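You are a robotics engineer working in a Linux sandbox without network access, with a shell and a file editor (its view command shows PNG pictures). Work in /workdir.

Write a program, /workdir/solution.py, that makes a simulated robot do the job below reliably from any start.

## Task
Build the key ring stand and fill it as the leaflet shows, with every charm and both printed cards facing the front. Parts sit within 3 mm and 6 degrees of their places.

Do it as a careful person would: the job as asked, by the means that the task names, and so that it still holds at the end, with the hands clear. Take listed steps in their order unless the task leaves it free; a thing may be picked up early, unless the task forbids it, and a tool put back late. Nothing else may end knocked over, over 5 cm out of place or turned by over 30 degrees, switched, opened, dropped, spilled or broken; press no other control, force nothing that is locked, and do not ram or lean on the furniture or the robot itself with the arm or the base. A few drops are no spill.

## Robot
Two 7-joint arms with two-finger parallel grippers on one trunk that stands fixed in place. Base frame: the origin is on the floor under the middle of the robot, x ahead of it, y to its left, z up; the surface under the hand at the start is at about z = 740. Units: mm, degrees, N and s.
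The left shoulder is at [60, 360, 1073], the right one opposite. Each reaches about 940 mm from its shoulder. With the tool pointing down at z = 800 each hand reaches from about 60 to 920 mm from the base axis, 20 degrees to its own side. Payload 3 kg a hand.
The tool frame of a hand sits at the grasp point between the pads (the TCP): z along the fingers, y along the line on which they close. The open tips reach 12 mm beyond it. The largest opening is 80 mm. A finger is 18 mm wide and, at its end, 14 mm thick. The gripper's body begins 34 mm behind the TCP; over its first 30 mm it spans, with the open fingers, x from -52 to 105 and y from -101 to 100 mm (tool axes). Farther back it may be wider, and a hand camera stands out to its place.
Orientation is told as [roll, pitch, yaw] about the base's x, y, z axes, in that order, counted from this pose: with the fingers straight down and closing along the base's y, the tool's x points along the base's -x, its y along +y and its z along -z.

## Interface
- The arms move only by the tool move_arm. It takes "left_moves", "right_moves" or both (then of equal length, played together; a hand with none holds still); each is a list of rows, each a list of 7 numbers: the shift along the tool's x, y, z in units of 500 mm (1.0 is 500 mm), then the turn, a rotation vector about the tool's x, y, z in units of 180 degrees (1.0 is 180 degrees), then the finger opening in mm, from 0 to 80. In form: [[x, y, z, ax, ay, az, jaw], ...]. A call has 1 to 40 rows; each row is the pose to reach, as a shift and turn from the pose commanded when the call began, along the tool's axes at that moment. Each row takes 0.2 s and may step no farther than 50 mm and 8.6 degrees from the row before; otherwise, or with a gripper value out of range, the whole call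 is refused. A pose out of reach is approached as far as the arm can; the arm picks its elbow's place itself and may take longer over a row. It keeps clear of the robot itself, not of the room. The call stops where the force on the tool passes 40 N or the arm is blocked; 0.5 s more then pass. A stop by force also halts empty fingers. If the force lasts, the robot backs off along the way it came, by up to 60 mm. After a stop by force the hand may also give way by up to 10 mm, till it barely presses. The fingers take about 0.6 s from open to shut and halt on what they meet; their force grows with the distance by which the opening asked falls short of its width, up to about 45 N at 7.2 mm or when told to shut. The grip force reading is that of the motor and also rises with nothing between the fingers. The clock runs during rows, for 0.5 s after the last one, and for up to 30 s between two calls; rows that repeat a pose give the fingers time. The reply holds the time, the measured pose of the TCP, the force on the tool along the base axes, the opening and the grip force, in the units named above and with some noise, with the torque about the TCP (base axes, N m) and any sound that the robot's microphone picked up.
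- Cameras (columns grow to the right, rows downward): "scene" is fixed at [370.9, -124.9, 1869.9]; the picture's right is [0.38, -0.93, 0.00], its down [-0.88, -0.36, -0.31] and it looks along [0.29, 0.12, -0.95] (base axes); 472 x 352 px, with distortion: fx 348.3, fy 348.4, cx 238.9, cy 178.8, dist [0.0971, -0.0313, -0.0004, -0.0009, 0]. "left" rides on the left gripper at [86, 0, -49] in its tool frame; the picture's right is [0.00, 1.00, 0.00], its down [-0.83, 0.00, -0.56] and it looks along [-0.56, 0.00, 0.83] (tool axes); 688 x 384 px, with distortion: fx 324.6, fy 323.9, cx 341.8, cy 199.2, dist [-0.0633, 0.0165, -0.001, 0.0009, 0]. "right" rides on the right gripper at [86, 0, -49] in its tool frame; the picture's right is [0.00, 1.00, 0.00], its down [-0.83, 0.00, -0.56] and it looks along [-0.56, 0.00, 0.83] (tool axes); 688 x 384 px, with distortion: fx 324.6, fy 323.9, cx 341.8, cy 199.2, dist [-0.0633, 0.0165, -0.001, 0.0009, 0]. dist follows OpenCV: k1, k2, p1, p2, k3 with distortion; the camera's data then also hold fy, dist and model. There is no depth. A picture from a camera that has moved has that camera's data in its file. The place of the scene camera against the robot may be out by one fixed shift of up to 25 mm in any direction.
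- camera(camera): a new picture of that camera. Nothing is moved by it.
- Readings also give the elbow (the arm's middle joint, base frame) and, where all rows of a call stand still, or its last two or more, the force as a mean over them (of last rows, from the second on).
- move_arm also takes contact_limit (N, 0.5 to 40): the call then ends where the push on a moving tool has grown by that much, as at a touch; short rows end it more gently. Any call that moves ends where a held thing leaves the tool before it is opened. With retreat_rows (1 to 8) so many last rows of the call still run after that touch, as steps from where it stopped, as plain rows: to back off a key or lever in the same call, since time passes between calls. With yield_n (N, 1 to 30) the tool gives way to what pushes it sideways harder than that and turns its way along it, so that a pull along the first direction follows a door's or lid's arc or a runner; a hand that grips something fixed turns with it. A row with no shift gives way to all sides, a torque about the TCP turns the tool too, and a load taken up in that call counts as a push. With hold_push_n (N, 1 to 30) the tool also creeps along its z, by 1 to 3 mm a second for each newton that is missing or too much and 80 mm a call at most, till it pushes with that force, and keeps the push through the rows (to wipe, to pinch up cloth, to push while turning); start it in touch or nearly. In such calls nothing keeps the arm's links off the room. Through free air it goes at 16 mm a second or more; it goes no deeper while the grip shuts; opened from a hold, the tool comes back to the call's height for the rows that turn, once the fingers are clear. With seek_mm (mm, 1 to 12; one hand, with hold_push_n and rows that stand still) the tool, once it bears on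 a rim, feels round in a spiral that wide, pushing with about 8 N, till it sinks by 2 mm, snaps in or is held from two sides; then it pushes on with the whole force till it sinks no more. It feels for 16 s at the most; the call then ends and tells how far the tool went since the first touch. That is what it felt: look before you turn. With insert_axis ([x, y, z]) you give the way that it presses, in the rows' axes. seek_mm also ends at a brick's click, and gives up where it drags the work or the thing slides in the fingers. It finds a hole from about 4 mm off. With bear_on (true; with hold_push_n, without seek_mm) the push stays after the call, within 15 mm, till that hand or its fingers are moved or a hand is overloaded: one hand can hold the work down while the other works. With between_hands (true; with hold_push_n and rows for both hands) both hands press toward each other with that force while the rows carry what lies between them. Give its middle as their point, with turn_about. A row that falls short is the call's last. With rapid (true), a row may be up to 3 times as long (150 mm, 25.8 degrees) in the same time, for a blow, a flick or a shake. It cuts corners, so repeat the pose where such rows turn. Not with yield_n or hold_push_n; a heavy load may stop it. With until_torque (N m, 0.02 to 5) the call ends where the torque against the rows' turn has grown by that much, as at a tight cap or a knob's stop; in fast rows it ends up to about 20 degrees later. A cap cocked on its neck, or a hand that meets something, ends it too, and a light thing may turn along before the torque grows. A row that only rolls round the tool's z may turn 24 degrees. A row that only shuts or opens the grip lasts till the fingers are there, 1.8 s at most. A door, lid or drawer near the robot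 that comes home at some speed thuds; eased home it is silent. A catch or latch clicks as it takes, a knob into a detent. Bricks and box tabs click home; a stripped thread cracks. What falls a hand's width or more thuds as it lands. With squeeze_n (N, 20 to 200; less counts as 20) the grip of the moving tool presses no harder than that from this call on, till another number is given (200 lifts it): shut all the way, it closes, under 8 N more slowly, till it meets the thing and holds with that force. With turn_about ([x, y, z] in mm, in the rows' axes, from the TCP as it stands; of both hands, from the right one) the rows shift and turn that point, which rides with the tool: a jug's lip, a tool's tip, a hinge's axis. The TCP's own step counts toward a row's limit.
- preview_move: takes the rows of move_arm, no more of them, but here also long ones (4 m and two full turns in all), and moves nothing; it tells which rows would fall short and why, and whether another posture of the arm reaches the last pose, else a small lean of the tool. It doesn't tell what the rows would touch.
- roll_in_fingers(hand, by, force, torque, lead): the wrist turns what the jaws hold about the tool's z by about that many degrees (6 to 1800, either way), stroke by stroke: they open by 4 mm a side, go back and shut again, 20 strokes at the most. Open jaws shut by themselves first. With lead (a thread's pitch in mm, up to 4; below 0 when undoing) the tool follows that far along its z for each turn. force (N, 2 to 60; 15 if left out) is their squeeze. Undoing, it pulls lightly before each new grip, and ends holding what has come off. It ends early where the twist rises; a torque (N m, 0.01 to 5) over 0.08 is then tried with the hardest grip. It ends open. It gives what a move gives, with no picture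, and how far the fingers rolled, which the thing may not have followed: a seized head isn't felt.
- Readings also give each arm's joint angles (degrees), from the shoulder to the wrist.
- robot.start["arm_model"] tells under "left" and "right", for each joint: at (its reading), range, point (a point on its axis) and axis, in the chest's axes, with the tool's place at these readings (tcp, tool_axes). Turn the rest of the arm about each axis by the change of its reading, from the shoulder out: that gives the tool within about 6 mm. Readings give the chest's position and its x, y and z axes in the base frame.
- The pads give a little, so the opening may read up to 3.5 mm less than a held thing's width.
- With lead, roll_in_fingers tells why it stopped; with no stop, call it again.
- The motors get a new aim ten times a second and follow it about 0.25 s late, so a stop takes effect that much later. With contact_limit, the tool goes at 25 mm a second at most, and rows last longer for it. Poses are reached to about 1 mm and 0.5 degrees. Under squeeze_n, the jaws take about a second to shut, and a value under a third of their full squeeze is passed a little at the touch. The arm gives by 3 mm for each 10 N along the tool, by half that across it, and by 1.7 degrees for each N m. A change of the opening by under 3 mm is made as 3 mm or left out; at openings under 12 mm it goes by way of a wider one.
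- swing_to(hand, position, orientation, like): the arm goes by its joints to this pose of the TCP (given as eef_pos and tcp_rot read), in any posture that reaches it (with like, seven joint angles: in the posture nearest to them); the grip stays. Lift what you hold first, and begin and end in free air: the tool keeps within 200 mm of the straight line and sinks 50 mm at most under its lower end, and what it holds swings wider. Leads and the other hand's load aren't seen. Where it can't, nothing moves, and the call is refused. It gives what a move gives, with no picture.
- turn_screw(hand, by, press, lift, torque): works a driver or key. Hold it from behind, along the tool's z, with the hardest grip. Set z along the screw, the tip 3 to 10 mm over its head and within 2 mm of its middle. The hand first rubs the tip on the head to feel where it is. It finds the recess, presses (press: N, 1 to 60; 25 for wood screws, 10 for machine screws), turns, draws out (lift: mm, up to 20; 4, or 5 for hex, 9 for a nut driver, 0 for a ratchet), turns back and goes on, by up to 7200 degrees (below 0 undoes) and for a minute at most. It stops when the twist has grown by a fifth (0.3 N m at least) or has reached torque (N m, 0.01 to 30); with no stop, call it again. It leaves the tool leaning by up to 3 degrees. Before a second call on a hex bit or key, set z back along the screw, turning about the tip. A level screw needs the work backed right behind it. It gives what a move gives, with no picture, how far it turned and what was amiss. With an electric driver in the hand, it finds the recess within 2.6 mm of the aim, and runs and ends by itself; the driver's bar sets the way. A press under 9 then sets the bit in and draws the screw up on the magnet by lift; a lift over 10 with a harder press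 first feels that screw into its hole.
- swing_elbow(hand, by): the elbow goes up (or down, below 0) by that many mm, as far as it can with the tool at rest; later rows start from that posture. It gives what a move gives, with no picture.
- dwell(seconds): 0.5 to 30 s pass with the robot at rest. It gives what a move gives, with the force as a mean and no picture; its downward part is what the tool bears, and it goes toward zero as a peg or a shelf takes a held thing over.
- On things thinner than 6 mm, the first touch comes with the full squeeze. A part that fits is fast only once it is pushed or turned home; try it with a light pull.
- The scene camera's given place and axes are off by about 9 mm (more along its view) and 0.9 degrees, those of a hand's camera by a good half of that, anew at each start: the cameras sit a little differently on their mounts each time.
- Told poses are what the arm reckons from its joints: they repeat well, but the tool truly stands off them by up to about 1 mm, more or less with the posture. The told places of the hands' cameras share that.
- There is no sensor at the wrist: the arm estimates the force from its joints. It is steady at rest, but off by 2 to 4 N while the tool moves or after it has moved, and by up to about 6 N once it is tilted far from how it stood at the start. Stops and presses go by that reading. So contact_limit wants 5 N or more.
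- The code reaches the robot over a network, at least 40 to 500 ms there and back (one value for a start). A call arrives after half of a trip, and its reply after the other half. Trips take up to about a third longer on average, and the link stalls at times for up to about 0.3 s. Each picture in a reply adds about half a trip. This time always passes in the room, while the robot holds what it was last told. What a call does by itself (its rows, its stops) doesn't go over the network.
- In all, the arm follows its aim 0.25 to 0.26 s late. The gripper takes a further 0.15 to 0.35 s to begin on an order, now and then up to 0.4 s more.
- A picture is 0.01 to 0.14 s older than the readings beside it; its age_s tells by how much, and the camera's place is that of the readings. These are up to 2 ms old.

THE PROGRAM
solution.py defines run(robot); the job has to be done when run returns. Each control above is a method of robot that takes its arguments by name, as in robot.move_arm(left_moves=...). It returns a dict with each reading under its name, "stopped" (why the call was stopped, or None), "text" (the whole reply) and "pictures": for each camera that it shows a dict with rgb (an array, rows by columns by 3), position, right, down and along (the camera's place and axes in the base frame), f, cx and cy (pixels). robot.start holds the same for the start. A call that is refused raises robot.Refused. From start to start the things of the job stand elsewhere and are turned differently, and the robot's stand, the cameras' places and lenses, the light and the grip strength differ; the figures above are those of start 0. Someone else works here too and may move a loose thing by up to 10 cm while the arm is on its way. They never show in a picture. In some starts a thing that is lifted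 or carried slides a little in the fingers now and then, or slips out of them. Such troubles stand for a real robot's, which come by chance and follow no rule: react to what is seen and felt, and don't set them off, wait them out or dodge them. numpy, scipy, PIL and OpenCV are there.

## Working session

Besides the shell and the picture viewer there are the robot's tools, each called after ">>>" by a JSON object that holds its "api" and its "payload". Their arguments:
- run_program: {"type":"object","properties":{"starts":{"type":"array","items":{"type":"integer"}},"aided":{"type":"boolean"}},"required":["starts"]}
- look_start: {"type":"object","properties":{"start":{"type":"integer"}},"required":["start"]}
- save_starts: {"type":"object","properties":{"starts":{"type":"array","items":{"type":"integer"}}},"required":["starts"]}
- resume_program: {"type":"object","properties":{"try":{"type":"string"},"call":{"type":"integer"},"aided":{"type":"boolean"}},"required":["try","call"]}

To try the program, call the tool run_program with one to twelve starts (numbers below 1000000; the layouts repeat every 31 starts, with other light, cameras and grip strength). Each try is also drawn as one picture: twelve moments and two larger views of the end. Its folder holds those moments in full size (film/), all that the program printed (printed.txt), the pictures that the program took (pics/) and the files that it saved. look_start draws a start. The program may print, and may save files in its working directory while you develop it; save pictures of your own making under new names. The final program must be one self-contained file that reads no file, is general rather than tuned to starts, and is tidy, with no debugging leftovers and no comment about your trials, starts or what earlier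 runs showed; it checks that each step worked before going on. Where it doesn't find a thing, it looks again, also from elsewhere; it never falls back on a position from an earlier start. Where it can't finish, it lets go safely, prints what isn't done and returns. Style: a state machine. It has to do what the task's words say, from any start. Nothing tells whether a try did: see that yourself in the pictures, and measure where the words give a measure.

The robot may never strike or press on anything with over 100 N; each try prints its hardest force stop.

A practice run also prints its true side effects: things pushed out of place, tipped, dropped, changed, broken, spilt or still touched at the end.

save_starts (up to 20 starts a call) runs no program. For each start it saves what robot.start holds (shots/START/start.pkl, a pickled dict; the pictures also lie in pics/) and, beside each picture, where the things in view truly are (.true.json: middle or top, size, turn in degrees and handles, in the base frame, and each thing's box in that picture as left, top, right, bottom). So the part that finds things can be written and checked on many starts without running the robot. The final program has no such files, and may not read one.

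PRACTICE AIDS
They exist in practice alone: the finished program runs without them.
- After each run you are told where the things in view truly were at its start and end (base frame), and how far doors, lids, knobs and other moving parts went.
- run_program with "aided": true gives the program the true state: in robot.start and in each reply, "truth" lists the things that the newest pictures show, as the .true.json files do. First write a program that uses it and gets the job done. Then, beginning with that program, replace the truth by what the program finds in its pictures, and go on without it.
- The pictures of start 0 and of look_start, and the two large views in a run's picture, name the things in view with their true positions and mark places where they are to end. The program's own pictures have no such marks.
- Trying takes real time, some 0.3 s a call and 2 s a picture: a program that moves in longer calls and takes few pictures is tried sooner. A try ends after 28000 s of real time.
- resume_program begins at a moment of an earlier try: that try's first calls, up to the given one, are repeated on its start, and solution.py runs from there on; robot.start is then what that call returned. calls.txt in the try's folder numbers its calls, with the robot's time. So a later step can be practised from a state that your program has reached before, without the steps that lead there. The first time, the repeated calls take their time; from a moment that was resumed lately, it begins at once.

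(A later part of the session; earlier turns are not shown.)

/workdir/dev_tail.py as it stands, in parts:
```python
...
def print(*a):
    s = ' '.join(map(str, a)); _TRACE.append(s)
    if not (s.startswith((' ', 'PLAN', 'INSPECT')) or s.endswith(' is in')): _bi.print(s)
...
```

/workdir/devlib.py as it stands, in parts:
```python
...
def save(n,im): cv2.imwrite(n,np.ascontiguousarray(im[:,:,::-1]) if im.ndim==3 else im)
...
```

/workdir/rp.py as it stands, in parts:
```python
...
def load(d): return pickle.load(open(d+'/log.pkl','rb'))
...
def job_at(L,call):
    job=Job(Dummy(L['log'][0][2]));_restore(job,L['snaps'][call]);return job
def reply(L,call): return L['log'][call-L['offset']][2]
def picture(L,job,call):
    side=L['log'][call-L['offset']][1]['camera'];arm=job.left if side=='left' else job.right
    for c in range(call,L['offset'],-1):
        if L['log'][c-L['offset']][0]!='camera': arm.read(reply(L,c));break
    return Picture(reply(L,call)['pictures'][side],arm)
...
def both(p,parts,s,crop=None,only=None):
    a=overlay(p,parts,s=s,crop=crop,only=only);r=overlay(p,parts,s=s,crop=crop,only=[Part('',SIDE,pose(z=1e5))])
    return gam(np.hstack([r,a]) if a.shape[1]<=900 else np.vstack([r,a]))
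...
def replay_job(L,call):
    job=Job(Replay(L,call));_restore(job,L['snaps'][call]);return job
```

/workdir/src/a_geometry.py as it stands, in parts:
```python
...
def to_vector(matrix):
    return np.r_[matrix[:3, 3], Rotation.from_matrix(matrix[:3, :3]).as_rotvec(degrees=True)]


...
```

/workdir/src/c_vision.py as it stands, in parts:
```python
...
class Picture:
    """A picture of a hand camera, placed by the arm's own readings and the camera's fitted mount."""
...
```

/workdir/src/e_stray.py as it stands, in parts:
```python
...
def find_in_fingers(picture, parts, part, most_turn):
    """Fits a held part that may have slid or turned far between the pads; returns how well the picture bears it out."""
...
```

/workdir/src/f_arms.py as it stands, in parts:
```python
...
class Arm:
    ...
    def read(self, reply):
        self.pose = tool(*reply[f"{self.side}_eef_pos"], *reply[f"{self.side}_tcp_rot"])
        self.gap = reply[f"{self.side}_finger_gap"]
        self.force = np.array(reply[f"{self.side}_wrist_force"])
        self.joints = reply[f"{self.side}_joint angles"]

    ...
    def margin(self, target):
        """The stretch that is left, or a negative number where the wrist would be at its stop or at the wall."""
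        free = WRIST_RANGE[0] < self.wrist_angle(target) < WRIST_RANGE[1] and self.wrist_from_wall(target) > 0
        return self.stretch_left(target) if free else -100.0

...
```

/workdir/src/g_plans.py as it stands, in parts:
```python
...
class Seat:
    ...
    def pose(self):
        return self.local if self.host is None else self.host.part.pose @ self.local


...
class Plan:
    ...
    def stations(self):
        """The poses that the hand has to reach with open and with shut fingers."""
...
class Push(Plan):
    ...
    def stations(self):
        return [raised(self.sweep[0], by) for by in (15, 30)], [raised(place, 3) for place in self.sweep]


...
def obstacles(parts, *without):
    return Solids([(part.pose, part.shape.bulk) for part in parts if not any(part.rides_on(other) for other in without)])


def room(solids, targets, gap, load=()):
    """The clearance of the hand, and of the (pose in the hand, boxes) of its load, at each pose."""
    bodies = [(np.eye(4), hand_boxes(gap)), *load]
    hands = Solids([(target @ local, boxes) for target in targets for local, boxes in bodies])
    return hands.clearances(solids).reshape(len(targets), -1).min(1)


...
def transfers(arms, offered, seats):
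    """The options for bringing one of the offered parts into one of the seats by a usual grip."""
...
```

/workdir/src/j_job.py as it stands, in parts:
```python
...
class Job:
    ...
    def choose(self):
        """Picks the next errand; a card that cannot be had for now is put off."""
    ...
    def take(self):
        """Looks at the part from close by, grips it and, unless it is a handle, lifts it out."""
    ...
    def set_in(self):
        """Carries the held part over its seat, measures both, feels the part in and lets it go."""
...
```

```bash
cd /workdir && n=$(grep -n "not to be made out" runs/043_start163/trace.txt | cut -d: -f1); sed -n $((n-215)),$((n+40))p runs/043_start163/trace.txt | sed 's/  */ /g' | cut -c1-150 | awk '/fit grasp/{f=$0;next} /support sign/{printf "%s ", $3; next} {print}'
```

```text
 #157 251s move l n1 [638.9 187.7 822.3] e [-0.3 0. 0.3 0. -0.1 0.1] F [-1. -0.7 -1.1] gap 1.3 25.3 
 [drag]
 #158 253s move l n6 [604.5 188. 825.4] e [ 0.4 -0.1 0.4 0. -0.4 -0.1] F [3.1 0.7 0.5] gap 1.7 26.1 
 #159 254s move l n1 [604.2 188.1 824.6] e [ 0.1 -0. -0.4 0.3 -0. -0.1] F [-1.6 -0.7 -0.2] gap 14.5 0.1 
 #160 255s move l n3 [603.8 187.6 854.6] e [-0. -0.5 -0.4 0.3 -0. -0.1] F [-1.9 1.5 -1.7] gap 14.5 0.1 
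 #161 256s dwel l n0 [603.8 187.6 854.9] e [-0. -0.5 -0.1 0.3 -0. -0.1] F [-2.9 1. -0.9] gap 14.5 0.0 
 #162 cam left
 fit card rack [ 1.8 -1.41 0.43 0.03 -0.4 -0.89]
 support card rack 0.88
 [choose]
PLAN @162 left sign -> sign [ 0. 20. 40.] [-0. -0.26 -0.97] 2
 [take]
 #163 264s move l n28 [831.8 295.6 839.8] e [-0. 0.5 -0.4 -0.3 0.1 0.2] F [-0.2 0.8 0.4] gap 14.5 0.0 
 #164 265s dwel l n0 [831.8 295.6 839.8] e [-0. 0.5 -0.4 -0.3 0.1 0.2] F [-0.2 0.8 0.4] gap 14.5 0.0 
 #165 cam left
 fit card rack [ 0.55 0.17 1.14 0.02 -0.3 -0.05]
 support card rack 0.93
 #166 268s move l n5 [832.8 288.3 812.3] e [ 0.2 0.9 0.5 0.1 -0.3 0.2] F [-0.7 0.2 -0.8] gap 14.5 0.1 
 #167 269s move l n1 [832.3 287.8 812.1] e [-0.3 0.4 0.3 0.1 -0.3 -0.3] F [ 0.1 -1.2 -0.3] gap 1.3 26.5 
 #168 271s move l n5 [832.7 288.1 840.2] e [ 0.1 0.7 0.4 0.1 -0.3 -0.3] F [-1.6 -0.2 -1. ] gap 1.3 25.4 
 [set_in]
 #169 275s move l n16 [ 755.9 -34.8 1012.1] e [-1. -0.4 0.4 0. -0.2 -0. ] F [ 0. -1.1 -0.1] gap 1.3 25.8 
 #170 276s dwel l n0 [ 755.6 -34.1 1011. ] e [-1.3 0.3 -0.7 0. -0.1 0. ] F [-0.8 -0.7 0.1] gap 1.3 26.2 
 #171 cam left
 fit base [ 0.03 -0.3 0.52 -0.06 -0.01 -0.18]
 support base 0.95
 fit post [-0.01 0.13 0.01 -0.05 -0.02 -0.11]
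 support post 0.97
 fit post [-0.36 0.01 1.18 -0.43 -2.09 -0.21]
 support post 0.75
0.89 0.97  [examine]
 #172 280s move l n14 [ 640.7 240.3 1060.5] e [ 0.7 0.3 0.5 -0.1 -0.1 -0.3] F [-0.4 -1.3 -0.5] gap 1.3 25.7 
 #173 282s swin l n0 [ 620. 59.8 1109.8] e [ -20. -180.2 49.8 -49.8 -0.2 0.1] F [-1. 1.9 -2.8] gap 1.3 25.7 
 #174 285s swin r n0 [ 620.5 -32.2 1167.7] e [181. 312.9 107.7 23.7 -23.4 87.9] F [-1.2 -2.6 -0.9] gap 38.0 0.0 
 #175 286s dwel r n0 [ 620.4 -32.7 1168. ] e [-0.1 -0.5 0.3 0.1 -0. -0.1] F [-1.2 -2.7 -1.4] gap 38.0 0.0 
 #176 cam right
1.0  #177 292s swin l n0 [ 620.3 60.6 1109.9] e [ 0.4 0.8 -0.6 0.3 -137.5 -115.8] F [-1.7 -0.6 -0.9] gap 1.3 26.2 
 #178 293s dwel l n0 [ 619.7 59.9 1109.9] e [-0.6 -0.7 0. -0.1 -0.3 -0.4] F [-2.7 0.4 -1.1] gap 1.3 25.7 
 #179 cam right
0.57 0.55 0.6 0.14 0.13 0.12 0.13 0.17 0.11 0.16 0.1 0.19 0.16 0.21 0.38 0.18 0.37 0.57 0.52 0.52 0.14 0.11 0.1 0.11 0.18 0.09 0.21 0.14 0.16 0.11 0.21 0.41 0.25 0.32 0.51 0.5 0.46 0.14 0.14 0.11 0.08 0.15 0.1 0.15 0.09 0.19 0.09 0.22 0.17 0.26 0.23 0.52 0.51 0.57 0.12 0.15 0.17 0.11 0.12 0.11 0.28 0.14 0.27 0.12 0.22 0.4 0.11 0.39 0.58 0.52 0.56 0.11 0.15 0.19 0.08 0.16 0.09 0.21 0.13 0.15 0.15 0.17 0.3 0.14 0.28 examine: the sign is not to be made out in the fingers
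 [regrip]
 #180 300s swin r n0 [ 440. -344.8 1059.8] e [-180.4 -312.1 -108.1 -23.5 23.2 -87.7] F [ 0.4 -0.3 1.5] gap 38.0 0.1 
PLAN @180 left sign -> sign [ 0. 20. 41.] [-0. -0.26 -0.96] 2
 [set_in]
 #181 309s move l n39 [ 757.4 -34. 1012.3] e [ 0.3 1.2 -0.6 0.1 -0.1 0.1] F [-2.6 1.1 -1. ] gap 1.3 26.0 
 #182 310s dwel l n0 [ 757.5 -34.2 1013.3] e [ 0.4 1. 0.4 0.1 -0.2 -0.1] F [-2.3 1.4 0.5] gap 1.3 26.0 
 #183 cam left
 fit base [ 0.39 0.24 0.82 -0.04 -0.03 -0.03]
 support base 0.94
 fit post [-0.01 0.35 0.04 -0.14 -0.02 -0.05]
 support post 0.99
 fit post [-0.41 0.06 -1.1 -0.29 -2.08 -0.11]
 support post 0.66
0.59 0.62  [examine]
 #184 314s move l n14 [ 639.5 239.3 1060.7] e [-0.5 -0.7 0.7 -0.1 0.4 0. ] F [-0.3 0. -1.6] gap 1.3 26.4 
 #185 316s swin l n0 [ 620.4 60.1 1109.9] e [ -19.6 -179.9 49.9 -50.1 -0.1 0. ] F [-0.9 -0.3 -0.4] gap 1.3 26.1 
 #186 319s swin r n0 [ 620.9 -32.8 1167.6] e [180.9 312. 107.8 23.2 -23. 87.9] F [-1.5 -2. -1.4] gap 38.0 0.1 
 #187 320s dwel r n0 [ 620.9 -32.9 1167.8] e [ 0. -0.1 0.2 0.1 0. -0.1] F [-1.3 -2.1 -1.3] gap 38.0 0.2 
 #188 cam right
1.0  #189 326s swin l n0 [ 619.9 60.1 1109.8] e [ -0.3 0.2 0. -0.1 138.2 115.2] F [-3.3 1.2 -1.5] gap 1.3 26.1 
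 #190 327s dwel l n0 [ 619.9 60.1 1109.8] e [0. 0. 0. 0.1 0. 0.1] F [-3.3 1.1 -1.5] gap 1.3 26.2 
 #191 cam right
0.68 0.63 0.77 0.11 0.11 0.15 
```

```bash
cd /workdir && cat > t64.py <<'EOF'
from rp import *
L=load('runs/043_start158');print(sorted(L['snaps'])[:14])
job=job_at(L,169)
part=[p for p in job.parts if p.fallen][0]
due=job.due();print([s.label for s in due],to_vector(part.pose),to_vector(job.base.pose))
for plan,cost in transfers(job.arms,[part],due):
    o,s=plan.stations();m=[plan.arm.margin(t) for t in o+s]
    if min(m)>-5:
        so=obstacles(job.parts,part)
        print(plan.arm.side,plan.turn,plan.grip.pose[:3,3],plan.opening,np.round(m),np.r_[room(so,o,plan.opening),room(so,s,26)].round(1))
EOF
python t64.py; cat src/f_arms.py
```

```text
[25, 44, 69, 81, 98, 115, 132, 149, 169, 225, 255, 268, 281, 291]
['rail 3'] [ 678.15 -376.74  773.4     1.85    0.12 -179.61] [675.07 -51.57 769.21  -0.03  -0.08  -2.5 ]
right 0 [ 0.  0. -6.] 38 [183. 186. 189.  77.  77. 188.  77.] [  6.9  21.9  36.5 -39.  -37.   34.7 -27. ]
right 0 [ 0. 30. -6.] 38 [182. 184. 187.  63.  63. 186.  63.] [  6.9  21.9  36.5 -39.  -37.   34.6 -27. ]
right 0 [  0. -30.  -6.] 38 [184. 187. 189.  90.  90. 188.  90.] [  7.   22.   36.6 -39.  -37.   34.7 -27. ]
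right 0 [ 0. 55. -6.] 38 [179. 182. 184.  50.  50. 184.  50.] [  6.9  21.9  36.5 -32.  -32.   34.6 -27. ]
right 0 [  0. -55.  -6.] 38 [183. 186. 188. 101. 101. 187. 100.] [  7.   22.   36.6 -32.  -32.   34.7 -27. ]
right 0 [ 0. 80. -6.] 38 [176. 178. 181.  37.  37. 180.  37.] [ 6.9 21.9 36.4 -7.  -7.  34.6 -7. ]
right 0 [  0. -80.  -6.] 38 [181. 184. 186. 110. 110. 185. 110.] [ 7.  18.8 18.8 -7.  -7.  18.8 -7. ]
right 0 [  0. 104.  -6.] 38 [171. 174. 177.  24.  24. 176.  24.] [ 6.8 21.8 36.4  6.  12.  34.5 12. ]
right 0 [   0. -104.   -6.] 38 [178. 181. 184. 118. 119. 183. 118.] [ 7.  22.  36.7  6.  12.  34.8 12. ]
right 0 [   0. -104.   -6.] 38 [178. 181. 184. 118. 119. 183. 118.] [-5.2 -3.9 11.1  6.   9.   9.1  9. ]
right 0 [  0. 112.  -6.] 38 [170. 172. 175.  19.  19. 174.  19.] [ 6.8 21.8 36.4 10.  12.  34.5 12. ]
right 0 [   0. -112.   -6.] 38 [177. 180. 182. 121. 121. 182. 121.] [ 7.  22.  36.7 10.  12.  34.8 12. ]
right 0 [   0. -112.   -6.] 38 [177. 180. 182. 121. 121. 182. 121.] [-13.2  -3.9  11.1   9.    9.    9.1   9. ]
right 0 [0. 0. 1.] 38 [185. 187. 190.  77.  77. 189.  77.] [ 13.9  28.5  43.5 -45.  -30.   41.7 -20. ]
right 0 [ 0. 30.  1.] 38 [183. 186. 188.  63.  63. 187.  62.] [ 13.9  28.5  43.5 -45.  -30.   41.6 -20. ]
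right 0 [  0. -30.   1.] 38 [185. 188. 190.  90.  90. 189.  90.] [ 14.   28.6  43.6 -45.  -30.   41.7 -20. ]
right 0 [ 0. 55.  1.] 38 [180. 183. 185.  50.  50. 185.  50.] [ 13.9  28.5  43.5 -32.  -30.   41.6 -20. ]
right 0 [  0. -55.   1.] 38 [184. 187. 189. 101. 100. 188. 100.] [ 14.   28.6  43.6 -32.  -30.   41.7 -20. ]
right 0 [ 0. 80.  1.] 38 [177. 180. 182.  37.  37. 181.  37.] [13.9 28.4 43.4 -7.  -7.  41.6 -7. ]
right 0 [  0. -80.   1.] 38 [182. 185. 187. 110. 110. 186. 110.] [14.  18.8 24.  -7.  -7.  22.1 -7. ]
right 0 [  0. 104.   1.] 38 [173. 175. 178.  24.  24. 177.  23.] [13.8 28.4 43.4 12.  12.  41.5 12. ]
right 0 [   0. -104.    1.] 38 [180. 182. 185. 119. 118. 184. 118.] [14.  28.7 43.7 12.  12.  41.8 12. ]
right 0 [   0. -104.    1.] 38 [180. 182. 185. 119. 118. 184. 118.] [-5.2  3.1 18.1  9.   9.  16.1  9. ]
right 0 [  0. 112.   1.] 38 [171. 174. 176.  19.  19. 175.  19.] [13.8 28.4 43.4 12.  12.  41.5 12. ]
right 0 [   0. -112.    1.] 38 [179. 181. 183. 121. 121. 183. 121.] [14.  28.7 40.7 12.  12.  40.7 12. ]
right 0 [   0. -112.    1.] 38 [179. 181. 183. 121. 121. 183. 121.] [-11.9   3.1  18.1   9.    9.   16.1   9. ]
right 180 [ 0.  0. -6.] 38 [183. 186. 189.  77.  77. 188.  77.] [  6.9  21.9  36.5 -39.  -37.   34.7 -27. ]
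right 180 [ 0. 30. -6.] 38 [184. 187. 189.  63.  63. 188.  63.] [  7.   22.   36.6 -39.  -37.   34.7 -27. ]
right 180 [  0. -30.  -6.] 38 [182. 184. 187.  90.  90. 186.  90.] [  6.9  21.9  36.5 -39.  -37.   34.6 -27. ]
right 180 [ 0. 55. -6.] 38 [183. 186. 188.  50.  50. 187.  50.] [  7.   22.   36.6 -32.  -32.   34.7 -27. ]
right 180 [  0. -55.  -6.] 38 [179. 182. 184. 101. 101. 184. 100.] [  6.9  21.9  36.5 -32.  -32.   34.6 -27. ]
right 180 [ 0. 80. -6.] 38 [181. 184. 186.  37.  37. 185.  37.] [ 7.  22.  36.6 -7.  -7.  34.8 -7. ]
right 180 [  0. -80.  -6.] 38 [176. 178. 181. 110. 110. 180. 110.] [ 6.9 21.9 36.4 -7.  -7.  34.6 -7. ]
right 180 [  0. 104.  -6.] 38 [178. 181. 184.  24.  24. 183.  24.] [ 7.  22.  36.7  6.  12.  34.8 12. ]
right 180 [   0. -104.   -6.] 38 [171. 174. 177. 118. 119. 176. 118.] [ 6.8 21.8 36.4  6.  12.  34.5 12. ]
right 180 [   0. -104.   -6.] 38 [171. 174. 177. 118. 119. 176. 118.] [ 6.8 21.8 36.4  6.   9.  34.5  9. ]
right 180 [  0. 112.  -6.] 38 [177. 180. 182.  19.  19. 182.  19.] [ 7.  22.  36.7 10.  12.  34.8 12. ]
right 180 [   0. -112.   -6.] 38 [170. 172. 175. 121. 121. 174. 121.] [ 6.8 21.8 36.4 10.  12.  34.5 12. ]
right 180 [   0. -112.   -6.] 38 [170. 172. 175. 121. 121. 174. 121.] [ 6.8 21.8 36.4  9.   9.  34.5  9. ]
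right 180 [0. 0. 1.] 38 [185. 187. 190.  77.  77. 189.  77.] [ 13.9  28.5  43.5 -45.  -30.   41.7 -20. ]
right 180 [ 0. 30.  1.] 38 [185. 188. 190.  63.  63. 189.  62.] [ 14.   28.6  43.6 -45.  -30.   41.7 -20. ]
right 180 [  0. -30.   1.] 38 [183. 186. 188.  90.  90. 187.  90.] [ 13.9  28.5  43.5 -45.  -30.   41.6 -20. ]
right 180 [ 0. 55.  1.] 38 [184. 187. 189.  50.  50. 188.  50.] [ 14.   28.6  43.6 -32.  -30.   41.7 -20. ]
right 180 [  0. -55.   1.] 38 [180. 183. 185. 101. 100. 185. 100.] [ 13.9  28.5  43.5 -32.  -30.   41.6 -20. ]
right 180 [ 0. 80.  1.] 38 [182. 185. 187.  37.  37. 186.  37.] [14.  28.6 43.6 -7.  -7.  41.8 -7. ]
right 180 [  0. -80.   1.] 38 [177. 180. 182. 110. 110. 181. 110.] [13.9 28.4 43.4 -7.  -7.  41.6 -7. ]
right 180 [  0. 104.   1.] 38 [180. 182. 185.  24.  24. 184.  23.] [14.  28.7 43.7 12.  12.  41.8 12. ]
right 180 [   0. -104.    1.] 38 [173. 175. 178. 119. 118. 177. 118.] [13.8 28.4 43.4 12.  12.  41.5 12. ]
right 180 [   0. -104.    1.] 38 [173. 175. 178. 119. 118. 177. 118.] [13.8 28.4 43.4  9.   9.  41.5  9. ]
right 180 [  0. 112.   1.] 38 [179. 181. 183.  19.  19. 183.  19.] [14.  28.7 40.7 12.  12.  40.7 12. ]
right 180 [   0. -112.    1.] 38 [171. 174. 176. 121. 121. 175. 121.] [13.8 28.4 43.4 12.  12.  41.5 12. ]
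right 180 [   0. -112.    1.] 38 [171. 174. 176. 121. 121. 175. 121.] [13.8 28.4 43.4  9.   9.  41.5  9. ]
right 0 [ 0.  0. -6.] 31 [183. 186. 189.  77.  77. 188.  77.] [  7.   22.   36.6 -39.  -37.   34.7 -27. ]
right 0 [ 0. 30. -6.] 31 [182. 184. 187.  63.  63. 186.  63.] [  7.   22.   36.6 -39.  -37.   34.6 -27. ]
right 0 [  0. -30.  -6.] 31 [184. 187. 189.  90.  90. 188.  90.] [  7.   22.   36.6 -39.  -37.   34.7 -27. ]
right 0 [ 0. 55. -6.] 31 [179. 182. 184.  50.  50. 184.  50.] [  7.   22.   36.5 -32.  -32.   34.6 -27. ]
right 0 [  0. -55.  -6.] 31 [183. 186. 188. 101. 101. 187. 100.] [  7.1  22.1  36.7 -32.  -32.   34.7 -27. ]
right 0 [ 0. 80. -6.] 31 [176. 178. 181.  37.  37. 180.  37.] [ 6.9 21.9 36.5 -7.  -7.  34.6 -7. ]
right 0 [  0. -80.  -6.] 31 [181. 184. 186. 110. 110. 185. 110.] [ 7.1 18.8 18.8 -7.  -7.  18.8 -7. ]
right 0 [  0. 104.  -6.] 31 [171. 174. 177.  24.  24. 176.  24.] [ 6.9 21.9 36.5  6.  12.  34.5 12. ]
right 0 [   0. -104.   -6.] 31 [178. 181. 184. 118. 119. 183. 118.] [ 7.1 22.1 36.7  6.  12.  34.8 12. ]
right 0 [   0. -104.   -6.] 31 [178. 181. 184. 118. 119. 183. 118.] [-5.2 -3.9 11.1  6.   9.   9.1  9. ]
right 0 [  0. 112.  -6.] 31 [170. 172. 175.  19.  19. 174.  19.] [ 6.9 21.9 36.5 10.  12.  34.5 12. ]
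right 0 [   0. -112.   -6.] 31 [177. 180. 182. 121. 121. 182. 121.] [ 7.1 22.1 36.8 10.  12.  34.8 12. ]
right 0 [   0. -112.   -6.] 31 [177. 180. 182. 121. 121. 182. 121.] [-13.2  -3.9  11.1   9.    9.    9.1   9. ]
right 0 [0. 0. 1.] 31 [185. 187. 190.  77.  77. 189.  77.] [ 14.   28.6  43.6 -45.  -30.   41.7 -20. ]
right 0 [ 0. 30.  1.] 31 [183. 186. 188.  63.  63. 187.  62.] [ 14.   28.6  43.6 -45.  -30.   41.6 -20. ]
right 0 [  0. -30.   1.] 31 [185. 188. 190.  90.  90. 189.  90.] [ 14.   28.7  43.6 -45.  -30.   41.7 -20. ]
right 0 [ 0. 55.  1.] 31 [180. 183. 185.  50.  50. 185.  50.] [ 14.   28.5  43.5 -32.  -30.   41.6 -20. ]
right 0 [  0. -55.   1.] 31 [184. 187. 189. 101. 100. 188. 100.] [ 14.1  28.7  43.7 -32.  -30.   41.7 -20. ]
right 0 [ 0. 80.  1.] 31 [177. 180. 182.  37.  37. 181.  37.] [13.9 28.5 43.5 -7.  -7.  41.6 -7. ]
right 0 [  0. -80.   1.] 31 [182. 185. 187. 110. 110. 186. 110.] [14.1 18.8 24.  -7.  -7.  22.1 -7. ]
right 0 [  0. 104.   1.] 31 [173. 175. 178.  24.  24. 177.  23.] [13.9 28.5 43.5  9.5 12.  41.5 12. ]
right 0 [   0. -104.    1.] 31 [180. 182. 185. 119. 118. 184. 118.] [14.1 28.7 43.7  9.5 12.  41.8 12. ]
right 0 [   0. -104.    1.] 31 [180. 182. 185. 119. 118. 184. 118.] [-5.2  3.1 18.1  9.   9.  16.1  9. ]
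right 0 [  0. 112.   1.] 31 [171. 174. 176.  19.  19. 175.  19.] [13.9 28.5 43.5 12.  12.  41.5 12. ]
right 0 [   0. -112.    1.] 31 [179. 181. 183. 121. 121. 183. 121.] [14.1 28.8 40.7 12.  12.  40.7 12. ]
right 0 [   0. -112.    1.] 31 [179. 181. 183. 121. 121. 183. 121.] [-11.9   3.1  18.1   9.    9.   16.1   9. ]
right 180 [ 0.  0. -6.] 31 [183. 186. 189.  77.  77. 188.  77.] [  7.   22.   36.6 -39.  -37.   34.7 -27. ]
right 180 [ 0. 30. -6.] 31 [184. 187. 189.  63.  63. 188.  63.] [  7.   22.   36.6 -39.  -37.   34.7 -27. ]
right 180 [  0. -30.  -6.] 31 [182. 184. 187.  90.  90. 186.  90.] [  7.   22.   36.6 -39.  -37.   34.6 -27. ]
right 180 [ 0. 55. -6.] 31 [183. 186. 188.  50.  50. 187.  50.] [  7.1  22.1  36.7 -32.  -32.   34.7 -27. ]
right 180 [  0. -55.  -6.] 31 [179. 182. 184. 101. 101. 184. 100.] [  7.   22.   36.5 -32.  -32.   34.6 -27. ]
right 180 [ 0. 80. -6.] 31 [181. 184. 186.  37.  37. 185.  37.] [ 7.1 22.1 36.7 -7.  -7.  34.8 -7. ]
right 180 [  0. -80.  -6.] 31 [176. 178. 181. 110. 110. 180. 110.] [ 6.9 21.9 36.5 -7.  -7.  34.6 -7. ]
right 180 [  0. 104.  -6.] 31 [178. 181. 184.  24.  24. 183.  24.] [ 7.1 22.1 36.7  6.  12.  34.8 12. ]
right 180 [   0. -104.   -6.] 31 [171. 174. 177. 118. 119. 176. 118.] [ 6.9 21.9 36.5  6.  12.  34.5 12. ]
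right 180 [   0. -104.   -6.] 31 [171. 174. 177. 118. 119. 176. 118.] [ 6.9 21.9 36.5  6.   9.  34.5  9. ]
right 180 [  0. 112.  -6.] 31 [177. 180. 182.  19.  19. 182.  19.] [ 7.1 22.1 36.8 10.  12.  34.8 12. ]
right 180 [   0. -112.   -6.] 31 [170. 172. 175. 121. 121. 174. 121.] [ 6.9 21.9 36.5 10.  12.  34.5 12. ]
right 180 [   0. -112.   -6.] 31 [170. 172. 175. 121. 121. 174. 121.] [ 6.9 21.9 36.5  9.   9.  34.5  9. ]
right 180 [0. 0. 1.] 31 [185. 187. 190.  77.  77. 189.  77.] [ 14.   28.6  43.6 -45.  -30.   41.7 -20. ]
right 180 [ 0. 30.  1.] 31 [185. 188. 190.  63.  63. 189.  62.] [ 14.   28.7  43.6 -45.  -30.   41.7 -20. ]
right 180 [  0. -30.   1.] 31 [183. 186. 188.  90.  90. 187.  90.] [ 14.   28.6  43.6 -45.  -30.   41.6 -20. ]
right 180 [ 0. 55.  1.] 31 [184. 187. 189.  50.  50. 188.  50.] [ 14.1  28.7  43.7 -32.  -30.   41.7 -20. ]
right 180 [  0. -55.   1.] 31 [180. 183. 185. 101. 100. 185. 100.] [ 14.   28.5  43.5 -32.  -30.   41.6 -20. ]
right 180 [ 0. 80.  1.] 31 [182. 185. 187.  37.  37. 186.  37.] [14.1 28.7 43.7 -7.  -7.  41.8 -7. ]
right 180 [  0. -80.   1.] 31 [177. 180. 182. 110. 110. 181. 110.] [13.9 28.5 43.5 -7.  -7.  41.6 -7. ]
right 180 [  0. 104.   1.] 31 [180. 182. 185.  24.  24. 184.  23.] [14.1 28.7 43.7  9.5 12.  41.8 12. ]
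right 180 [   0. -104.    1.] 31 [173. 175. 178. 119. 118. 177. 118.] [13.9 28.5 43.5  9.5 12.  41.5 12. ]
right 180 [   0. -104.    1.] 31 [173. 175. 178. 119. 118. 177. 118.] [13.9 28.5 43.5  9.   9.  41.5  9. ]
right 180 [  0. 112.   1.] 31 [179. 181. 183.  19.  19. 183.  19.] [14.1 28.8 40.7 12.  12.  40.7 12. ]
right 180 [   0. -112.    1.] 31 [171. 174. 176. 121. 121. 175. 121.] [13.9 28.5 43.5 12.  12.  41.5 12. ]
right 180 [   0. -112.    1.] 31 [171. 174. 176. 121. 121. 175. 121.] [13.9 28.5 43.5  9.   9.  41.5  9. ]
# ---------------------------------------------------------------------------------------- arms

FAST, CAREFUL, SLOW, CREEP = 45.0, 20.0, 8.0, 2.5     # mm a row
ROW_TURN = 8.0                                        # degrees a row
ARM_SPAN, WRIST_BEHIND, WRIST_ASIDE = 719.0, 207.0, 88.0
WRIST_RANGE = (-200.0, 110.0)
WRIST_RADIUS, HAND_RADIUS = 106.0, 130.0              # with room to spare
REST_JOINTS = [0, -29, 0, 149, 0, 60, 0]
JOINT_RESERVE = [8, 8, 8, 8, 25, 8, 8]


class Trouble(Exception):
    """Something did not go as planned; the state machine decides what comes next."""


class Stopped(Trouble):
    """A move was cut short."""


class Arm:
    """One arm: its readings, the pose it was last told, and what it can reach."""

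    def __init__(self, robot, side):
        start = robot.start
        self.robot, self.side, self.sign = robot, side, 1 if side == "left" else -1
        self.model = {key: np.array(value, float) for key, value in start["arm_model"][side].items()}
        self.chest = pose(*start["chest position"])
        self.shoulder = apply(self.chest, self.model["point"][1])
        self.read(start)
        self.aim, self.jaw = self.pose, float(np.clip(self.gap, 0, 80))
        self.mount = self.told_mount = inv(self.pose) @ told_pose(start["pictures"][side])
        self.grasp = Part("grasp", None, np.eye(4), self)     # carries the held part as it slides
        self.rest = tool(440, 345 * self.sign, 1060)
        self.wall = 530.0                                     # y of the wall at the table's left end
        self.jams = 0                                         # moves in a row that its posture did not allow

    def read(self, reply):
        self.pose = tool(*reply[f"{self.side}_eef_pos"], *reply[f"{self.side}_tcp_rot"])
        self.gap = reply[f"{self.side}_finger_gap"]
        self.force = np.array(reply[f"{self.side}_wrist_force"])
        self.joints = reply[f"{self.side}_joint angles"]

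    def fingers(self):
        """Where the fingers may block a view."""
        return self.pose, [corners + [[-1.5], [1.5]] for corners in hand_boxes(self.gap)[:6]]

    def look(self, *watched):
        """Lets the arms come to rest and takes a picture; later moves count from where they truly stand."""
        reply = self.robot.dwell(seconds=0.5)
        for arm in (self, *watched):
            arm.read(reply)
            arm.aim = arm.pose
        return Picture(self.robot.camera(camera=self.side)["pictures"][self.side], self, watched)

    def posed(self, angles):
        """The pose of the tool and the place of the elbow at these joint angles."""
        model, frames = self.model, [self.chest]
        turns = Rotation.from_rotvec(model["axis"] * (angles - model["at"])[:, None], degrees=True).as_matrix()
        for turn, point in zip(turns, model["point"]):
            frames.append(frames[-1] @ np.r_[np.c_[turn, point - turn @ point], [[0, 0, 0, 1]]])
        return frames[-1] @ frame_of(model["tcp"], *model["tool_axes"][1:]), apply(frames[3], model["point"][3])

    def posture(self, target, like=None):
        """Joint angles that reach the pose with the elbow up and off the wall, or None."""
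        def misfit(angles):
            hand, elbow = self.posed(angles)
            return np.r_[to_vector(inv(target) @ hand) * [1, 1, 1, 3, 3, 3],
                         max(self.sign * elbow[1] - 330, 0) / 20, (angles - REST_JOINTS)[:6] / 50]

        low, high = self.model["range"].T + np.outer([1, -1], JOINT_RESERVE)
        upright = [*REST_JOINTS[:6], self.wrist_angle(target)]
        reaching = [0, 35, 0, 120, 0, -10, -self.sign * heading(target @ DOWNWARD)]
        for start in (upright, reaching) if like is None else [like]:
            result = least_squares(misfit, np.clip(start, low + 1, high - 1), bounds=(low, high), max_nfev=40, ftol=1e-3)
            if np.abs(result.fun[:7]).max() < 1.5:
                return result.x
        return None

    def strain(self, first, second):
        """How near the elbow and the wrist come to their stops on a short way from one pose to another."""
        start = self.posture(first)
        end = None if start is None else self.posture(second, start)
        if end is None or np.abs(end - start).max() > 45:
            return np.inf
        elbow, wrist = np.abs([start, end]).max(0)[3:5]
        return max(elbow - 150, 0) / 4 + max(wrist - 110, 0) / 8

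    def swing(self, target):
        """Goes to the pose by the joints; tells whether there is such a way."""
        turns = Rotation.from_matrix((target @ DOWNWARD)[:3, :3]).as_euler("xyz", degrees=True)
        posture = self.posture(target)
        if posture is None:
            return False
        try:
            reply = self.robot.swing_to(hand=self.side, position=target[:3, 3].tolist(),
                                        orientation=turns.tolist(), like=posture.tolist())
        except self.robot.Refused:
            return False
        self.read(reply)
        self.aim, self.jams = self.pose, 0
        if reply["stopped"]:
            raise Stopped(reply["stopped"])
        return True

    def stretch_left(self, target):
        """By how many mm the arm could still stretch at this pose."""
        axis = target[:3, 2]
        away = target[:3, 3] - WRIST_BEHIND * axis - self.shoulder
        return ARM_SPAN - np.linalg.norm(away - WRIST_ASIDE * unit(away - (away @ axis) * axis))

    def wrist_angle(self, target):
        """About what the last joint reads at this pose, with the elbow up."""
        forearm = unit(target[:3, 3] - WRIST_BEHIND * target[:3, 2] - self.shoulder) - [0, 0, 0.55]
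        x, y, _ = forearm @ target[:3, :3]
        return wrapped(45 - self.sign * np.degrees(np.arctan2(y, -x))) - 45

    def margin(self, target):
        """The stretch that is left, or a negative number where the wrist would be at its stop or at the wall."""
        free = WRIST_RANGE[0] < self.wrist_angle(target) < WRIST_RANGE[1] and self.wrist_from_wall(target) > 0
        return self.stretch_left(target) if free else -100.0

    def wrist_from_wall(self, target):
        return self.wall - WRIST_RADIUS - target[1, 3] + WRIST_BEHIND * target[1, 2]

    def within_reach(self, target):
        """The pose itself, or one drawn toward the shoulder as far as is needed."""
        target = pose(y=min(self.wall - HAND_RADIUS - target[1, 3], self.wrist_from_wall(target), 0)) @ target
        inward = unit((self.shoulder - target[:3, 3]) * [1, 1, 0])
        while self.stretch_left(target) < 4 and (self.shoulder - target[:3, 3]) @ inward > 300:
            target = pose(*(3 * inward)) @ target
        return target

    def _coordinates(self, target):
        """Place, lean and twist of a pose, with the twist counted the way that the wrist can turn."""
        hinge = np.cross([0, 0, -1], target[:3, 2])
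        lean = unit(hinge) * np.degrees(np.arctan2(np.linalg.norm(hinge), -target[2, 2]))
        twist = heading(from_vector(np.r_[0, 0, 0, -lean]) @ target @ DOWNWARD)
        dx, dy, _ = target[:3, 3] - self.shoulder
        rough = np.degrees(np.arctan2(dy, dx)) + self.sign * self.wrist_angle(target)
        return np.r_[target[:3, 3], lean[:2], rough + wrapped(twist - rough)]

    def between(self, start, end, step):
        """Poses from start (not included) to end, a step apart, and half that at either end."""
        first, last = self._coordinates(start), self._coordinates(end)
        change = last - first
        if abs(wrapped(change[5])) < 40:
            change[5] = wrapped(change[5])
        turn = np.linalg.norm(change[3:5]) + abs(change[5])
        count = int(np.ceil(max(np.linalg.norm(change[:3]) / step, turn / ROW_TURN, 1e-3)))
        shares = np.r_[(np.arange(count) + 0.5) / count, 1] if count > 1 else [1]
        return [from_vector(np.r_[c[:5], 0]) @ tool(yaw=c[5]) for c in first + np.outer(shares, change)]

    def path(self, *legs):
        """The rows' poses for legs of (goal, step)."""
        poses = [self.aim]
        for goal, step in legs:
            poses += self.between(poses[-1], goal, step)
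        return poses[1:]

    def move(self, *legs, jaw=None):
        self.jaw = self.jaw if jaw is None else jaw
        drive({self: self.path(*legs) or [self.aim]})


def drive(paths):
    """Plays the arms' paths together, and raises Stopped where they are not followed to the end."""
    robot, length = next(iter(paths)).robot, max(map(len, paths.values()))
    for first in range(0, length, 40):
        moves, ends = {}, {}
        for arm, path in paths.items():
            targets = [path[min(k, len(path) - 1)] for k in range(first, min(first + 40, length))]
            steps = [to_vector(inv(arm.aim) @ target) / np.repeat([500, 180], 3) for target in targets]
            moves[f"{arm.side}_moves"] = [[*map(float, step), float(arm.jaw)] for step in steps]
            ends[arm] = targets[-1]
        reply = robot.move_arm(**moves)
        reason = reply["stopped"] or ("out of reach" if "out of reach" in reply["text"] else None)
        for arm in paths:
            arm.read(reply)
            arm.aim = arm.pose if reason else ends[arm]
            arm.jams = arm.jams + 1 if reason and ("reach" in reason or "blocked" in reason) else 0
        if reason:
            raise Stopped(reason)
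```

```bash
cd /workdir && cat > t65.py <<'EOF'
from rp import *
L=load('runs/043_start163');job=replay_job(L,162)
job.choose();job.take();job.set_in()
part=job.plan.part;arm=job.plan.arm
out=[]
for c in (176,179):
    p=picture(L,job,c);arm.read(reply(L,c-1));p=Picture(reply(L,c)['pictures']['right'],job.right,[arm])
    print(find_in_fingers(p,job.parts,part,0),to_vector(arm.grasp.local))
    out.append(both(p,job.parts,1,only=[part]))
save('v/p.png',np.vstack(out))
EOF
python t65.py
```

```text
1.0 [ 0.53  0.81  0.42 -0.03 -0.14  0.08]
0.5842696629213483 [-1.2   0.29  1.08 -0.02 -0.2   0.05]
```

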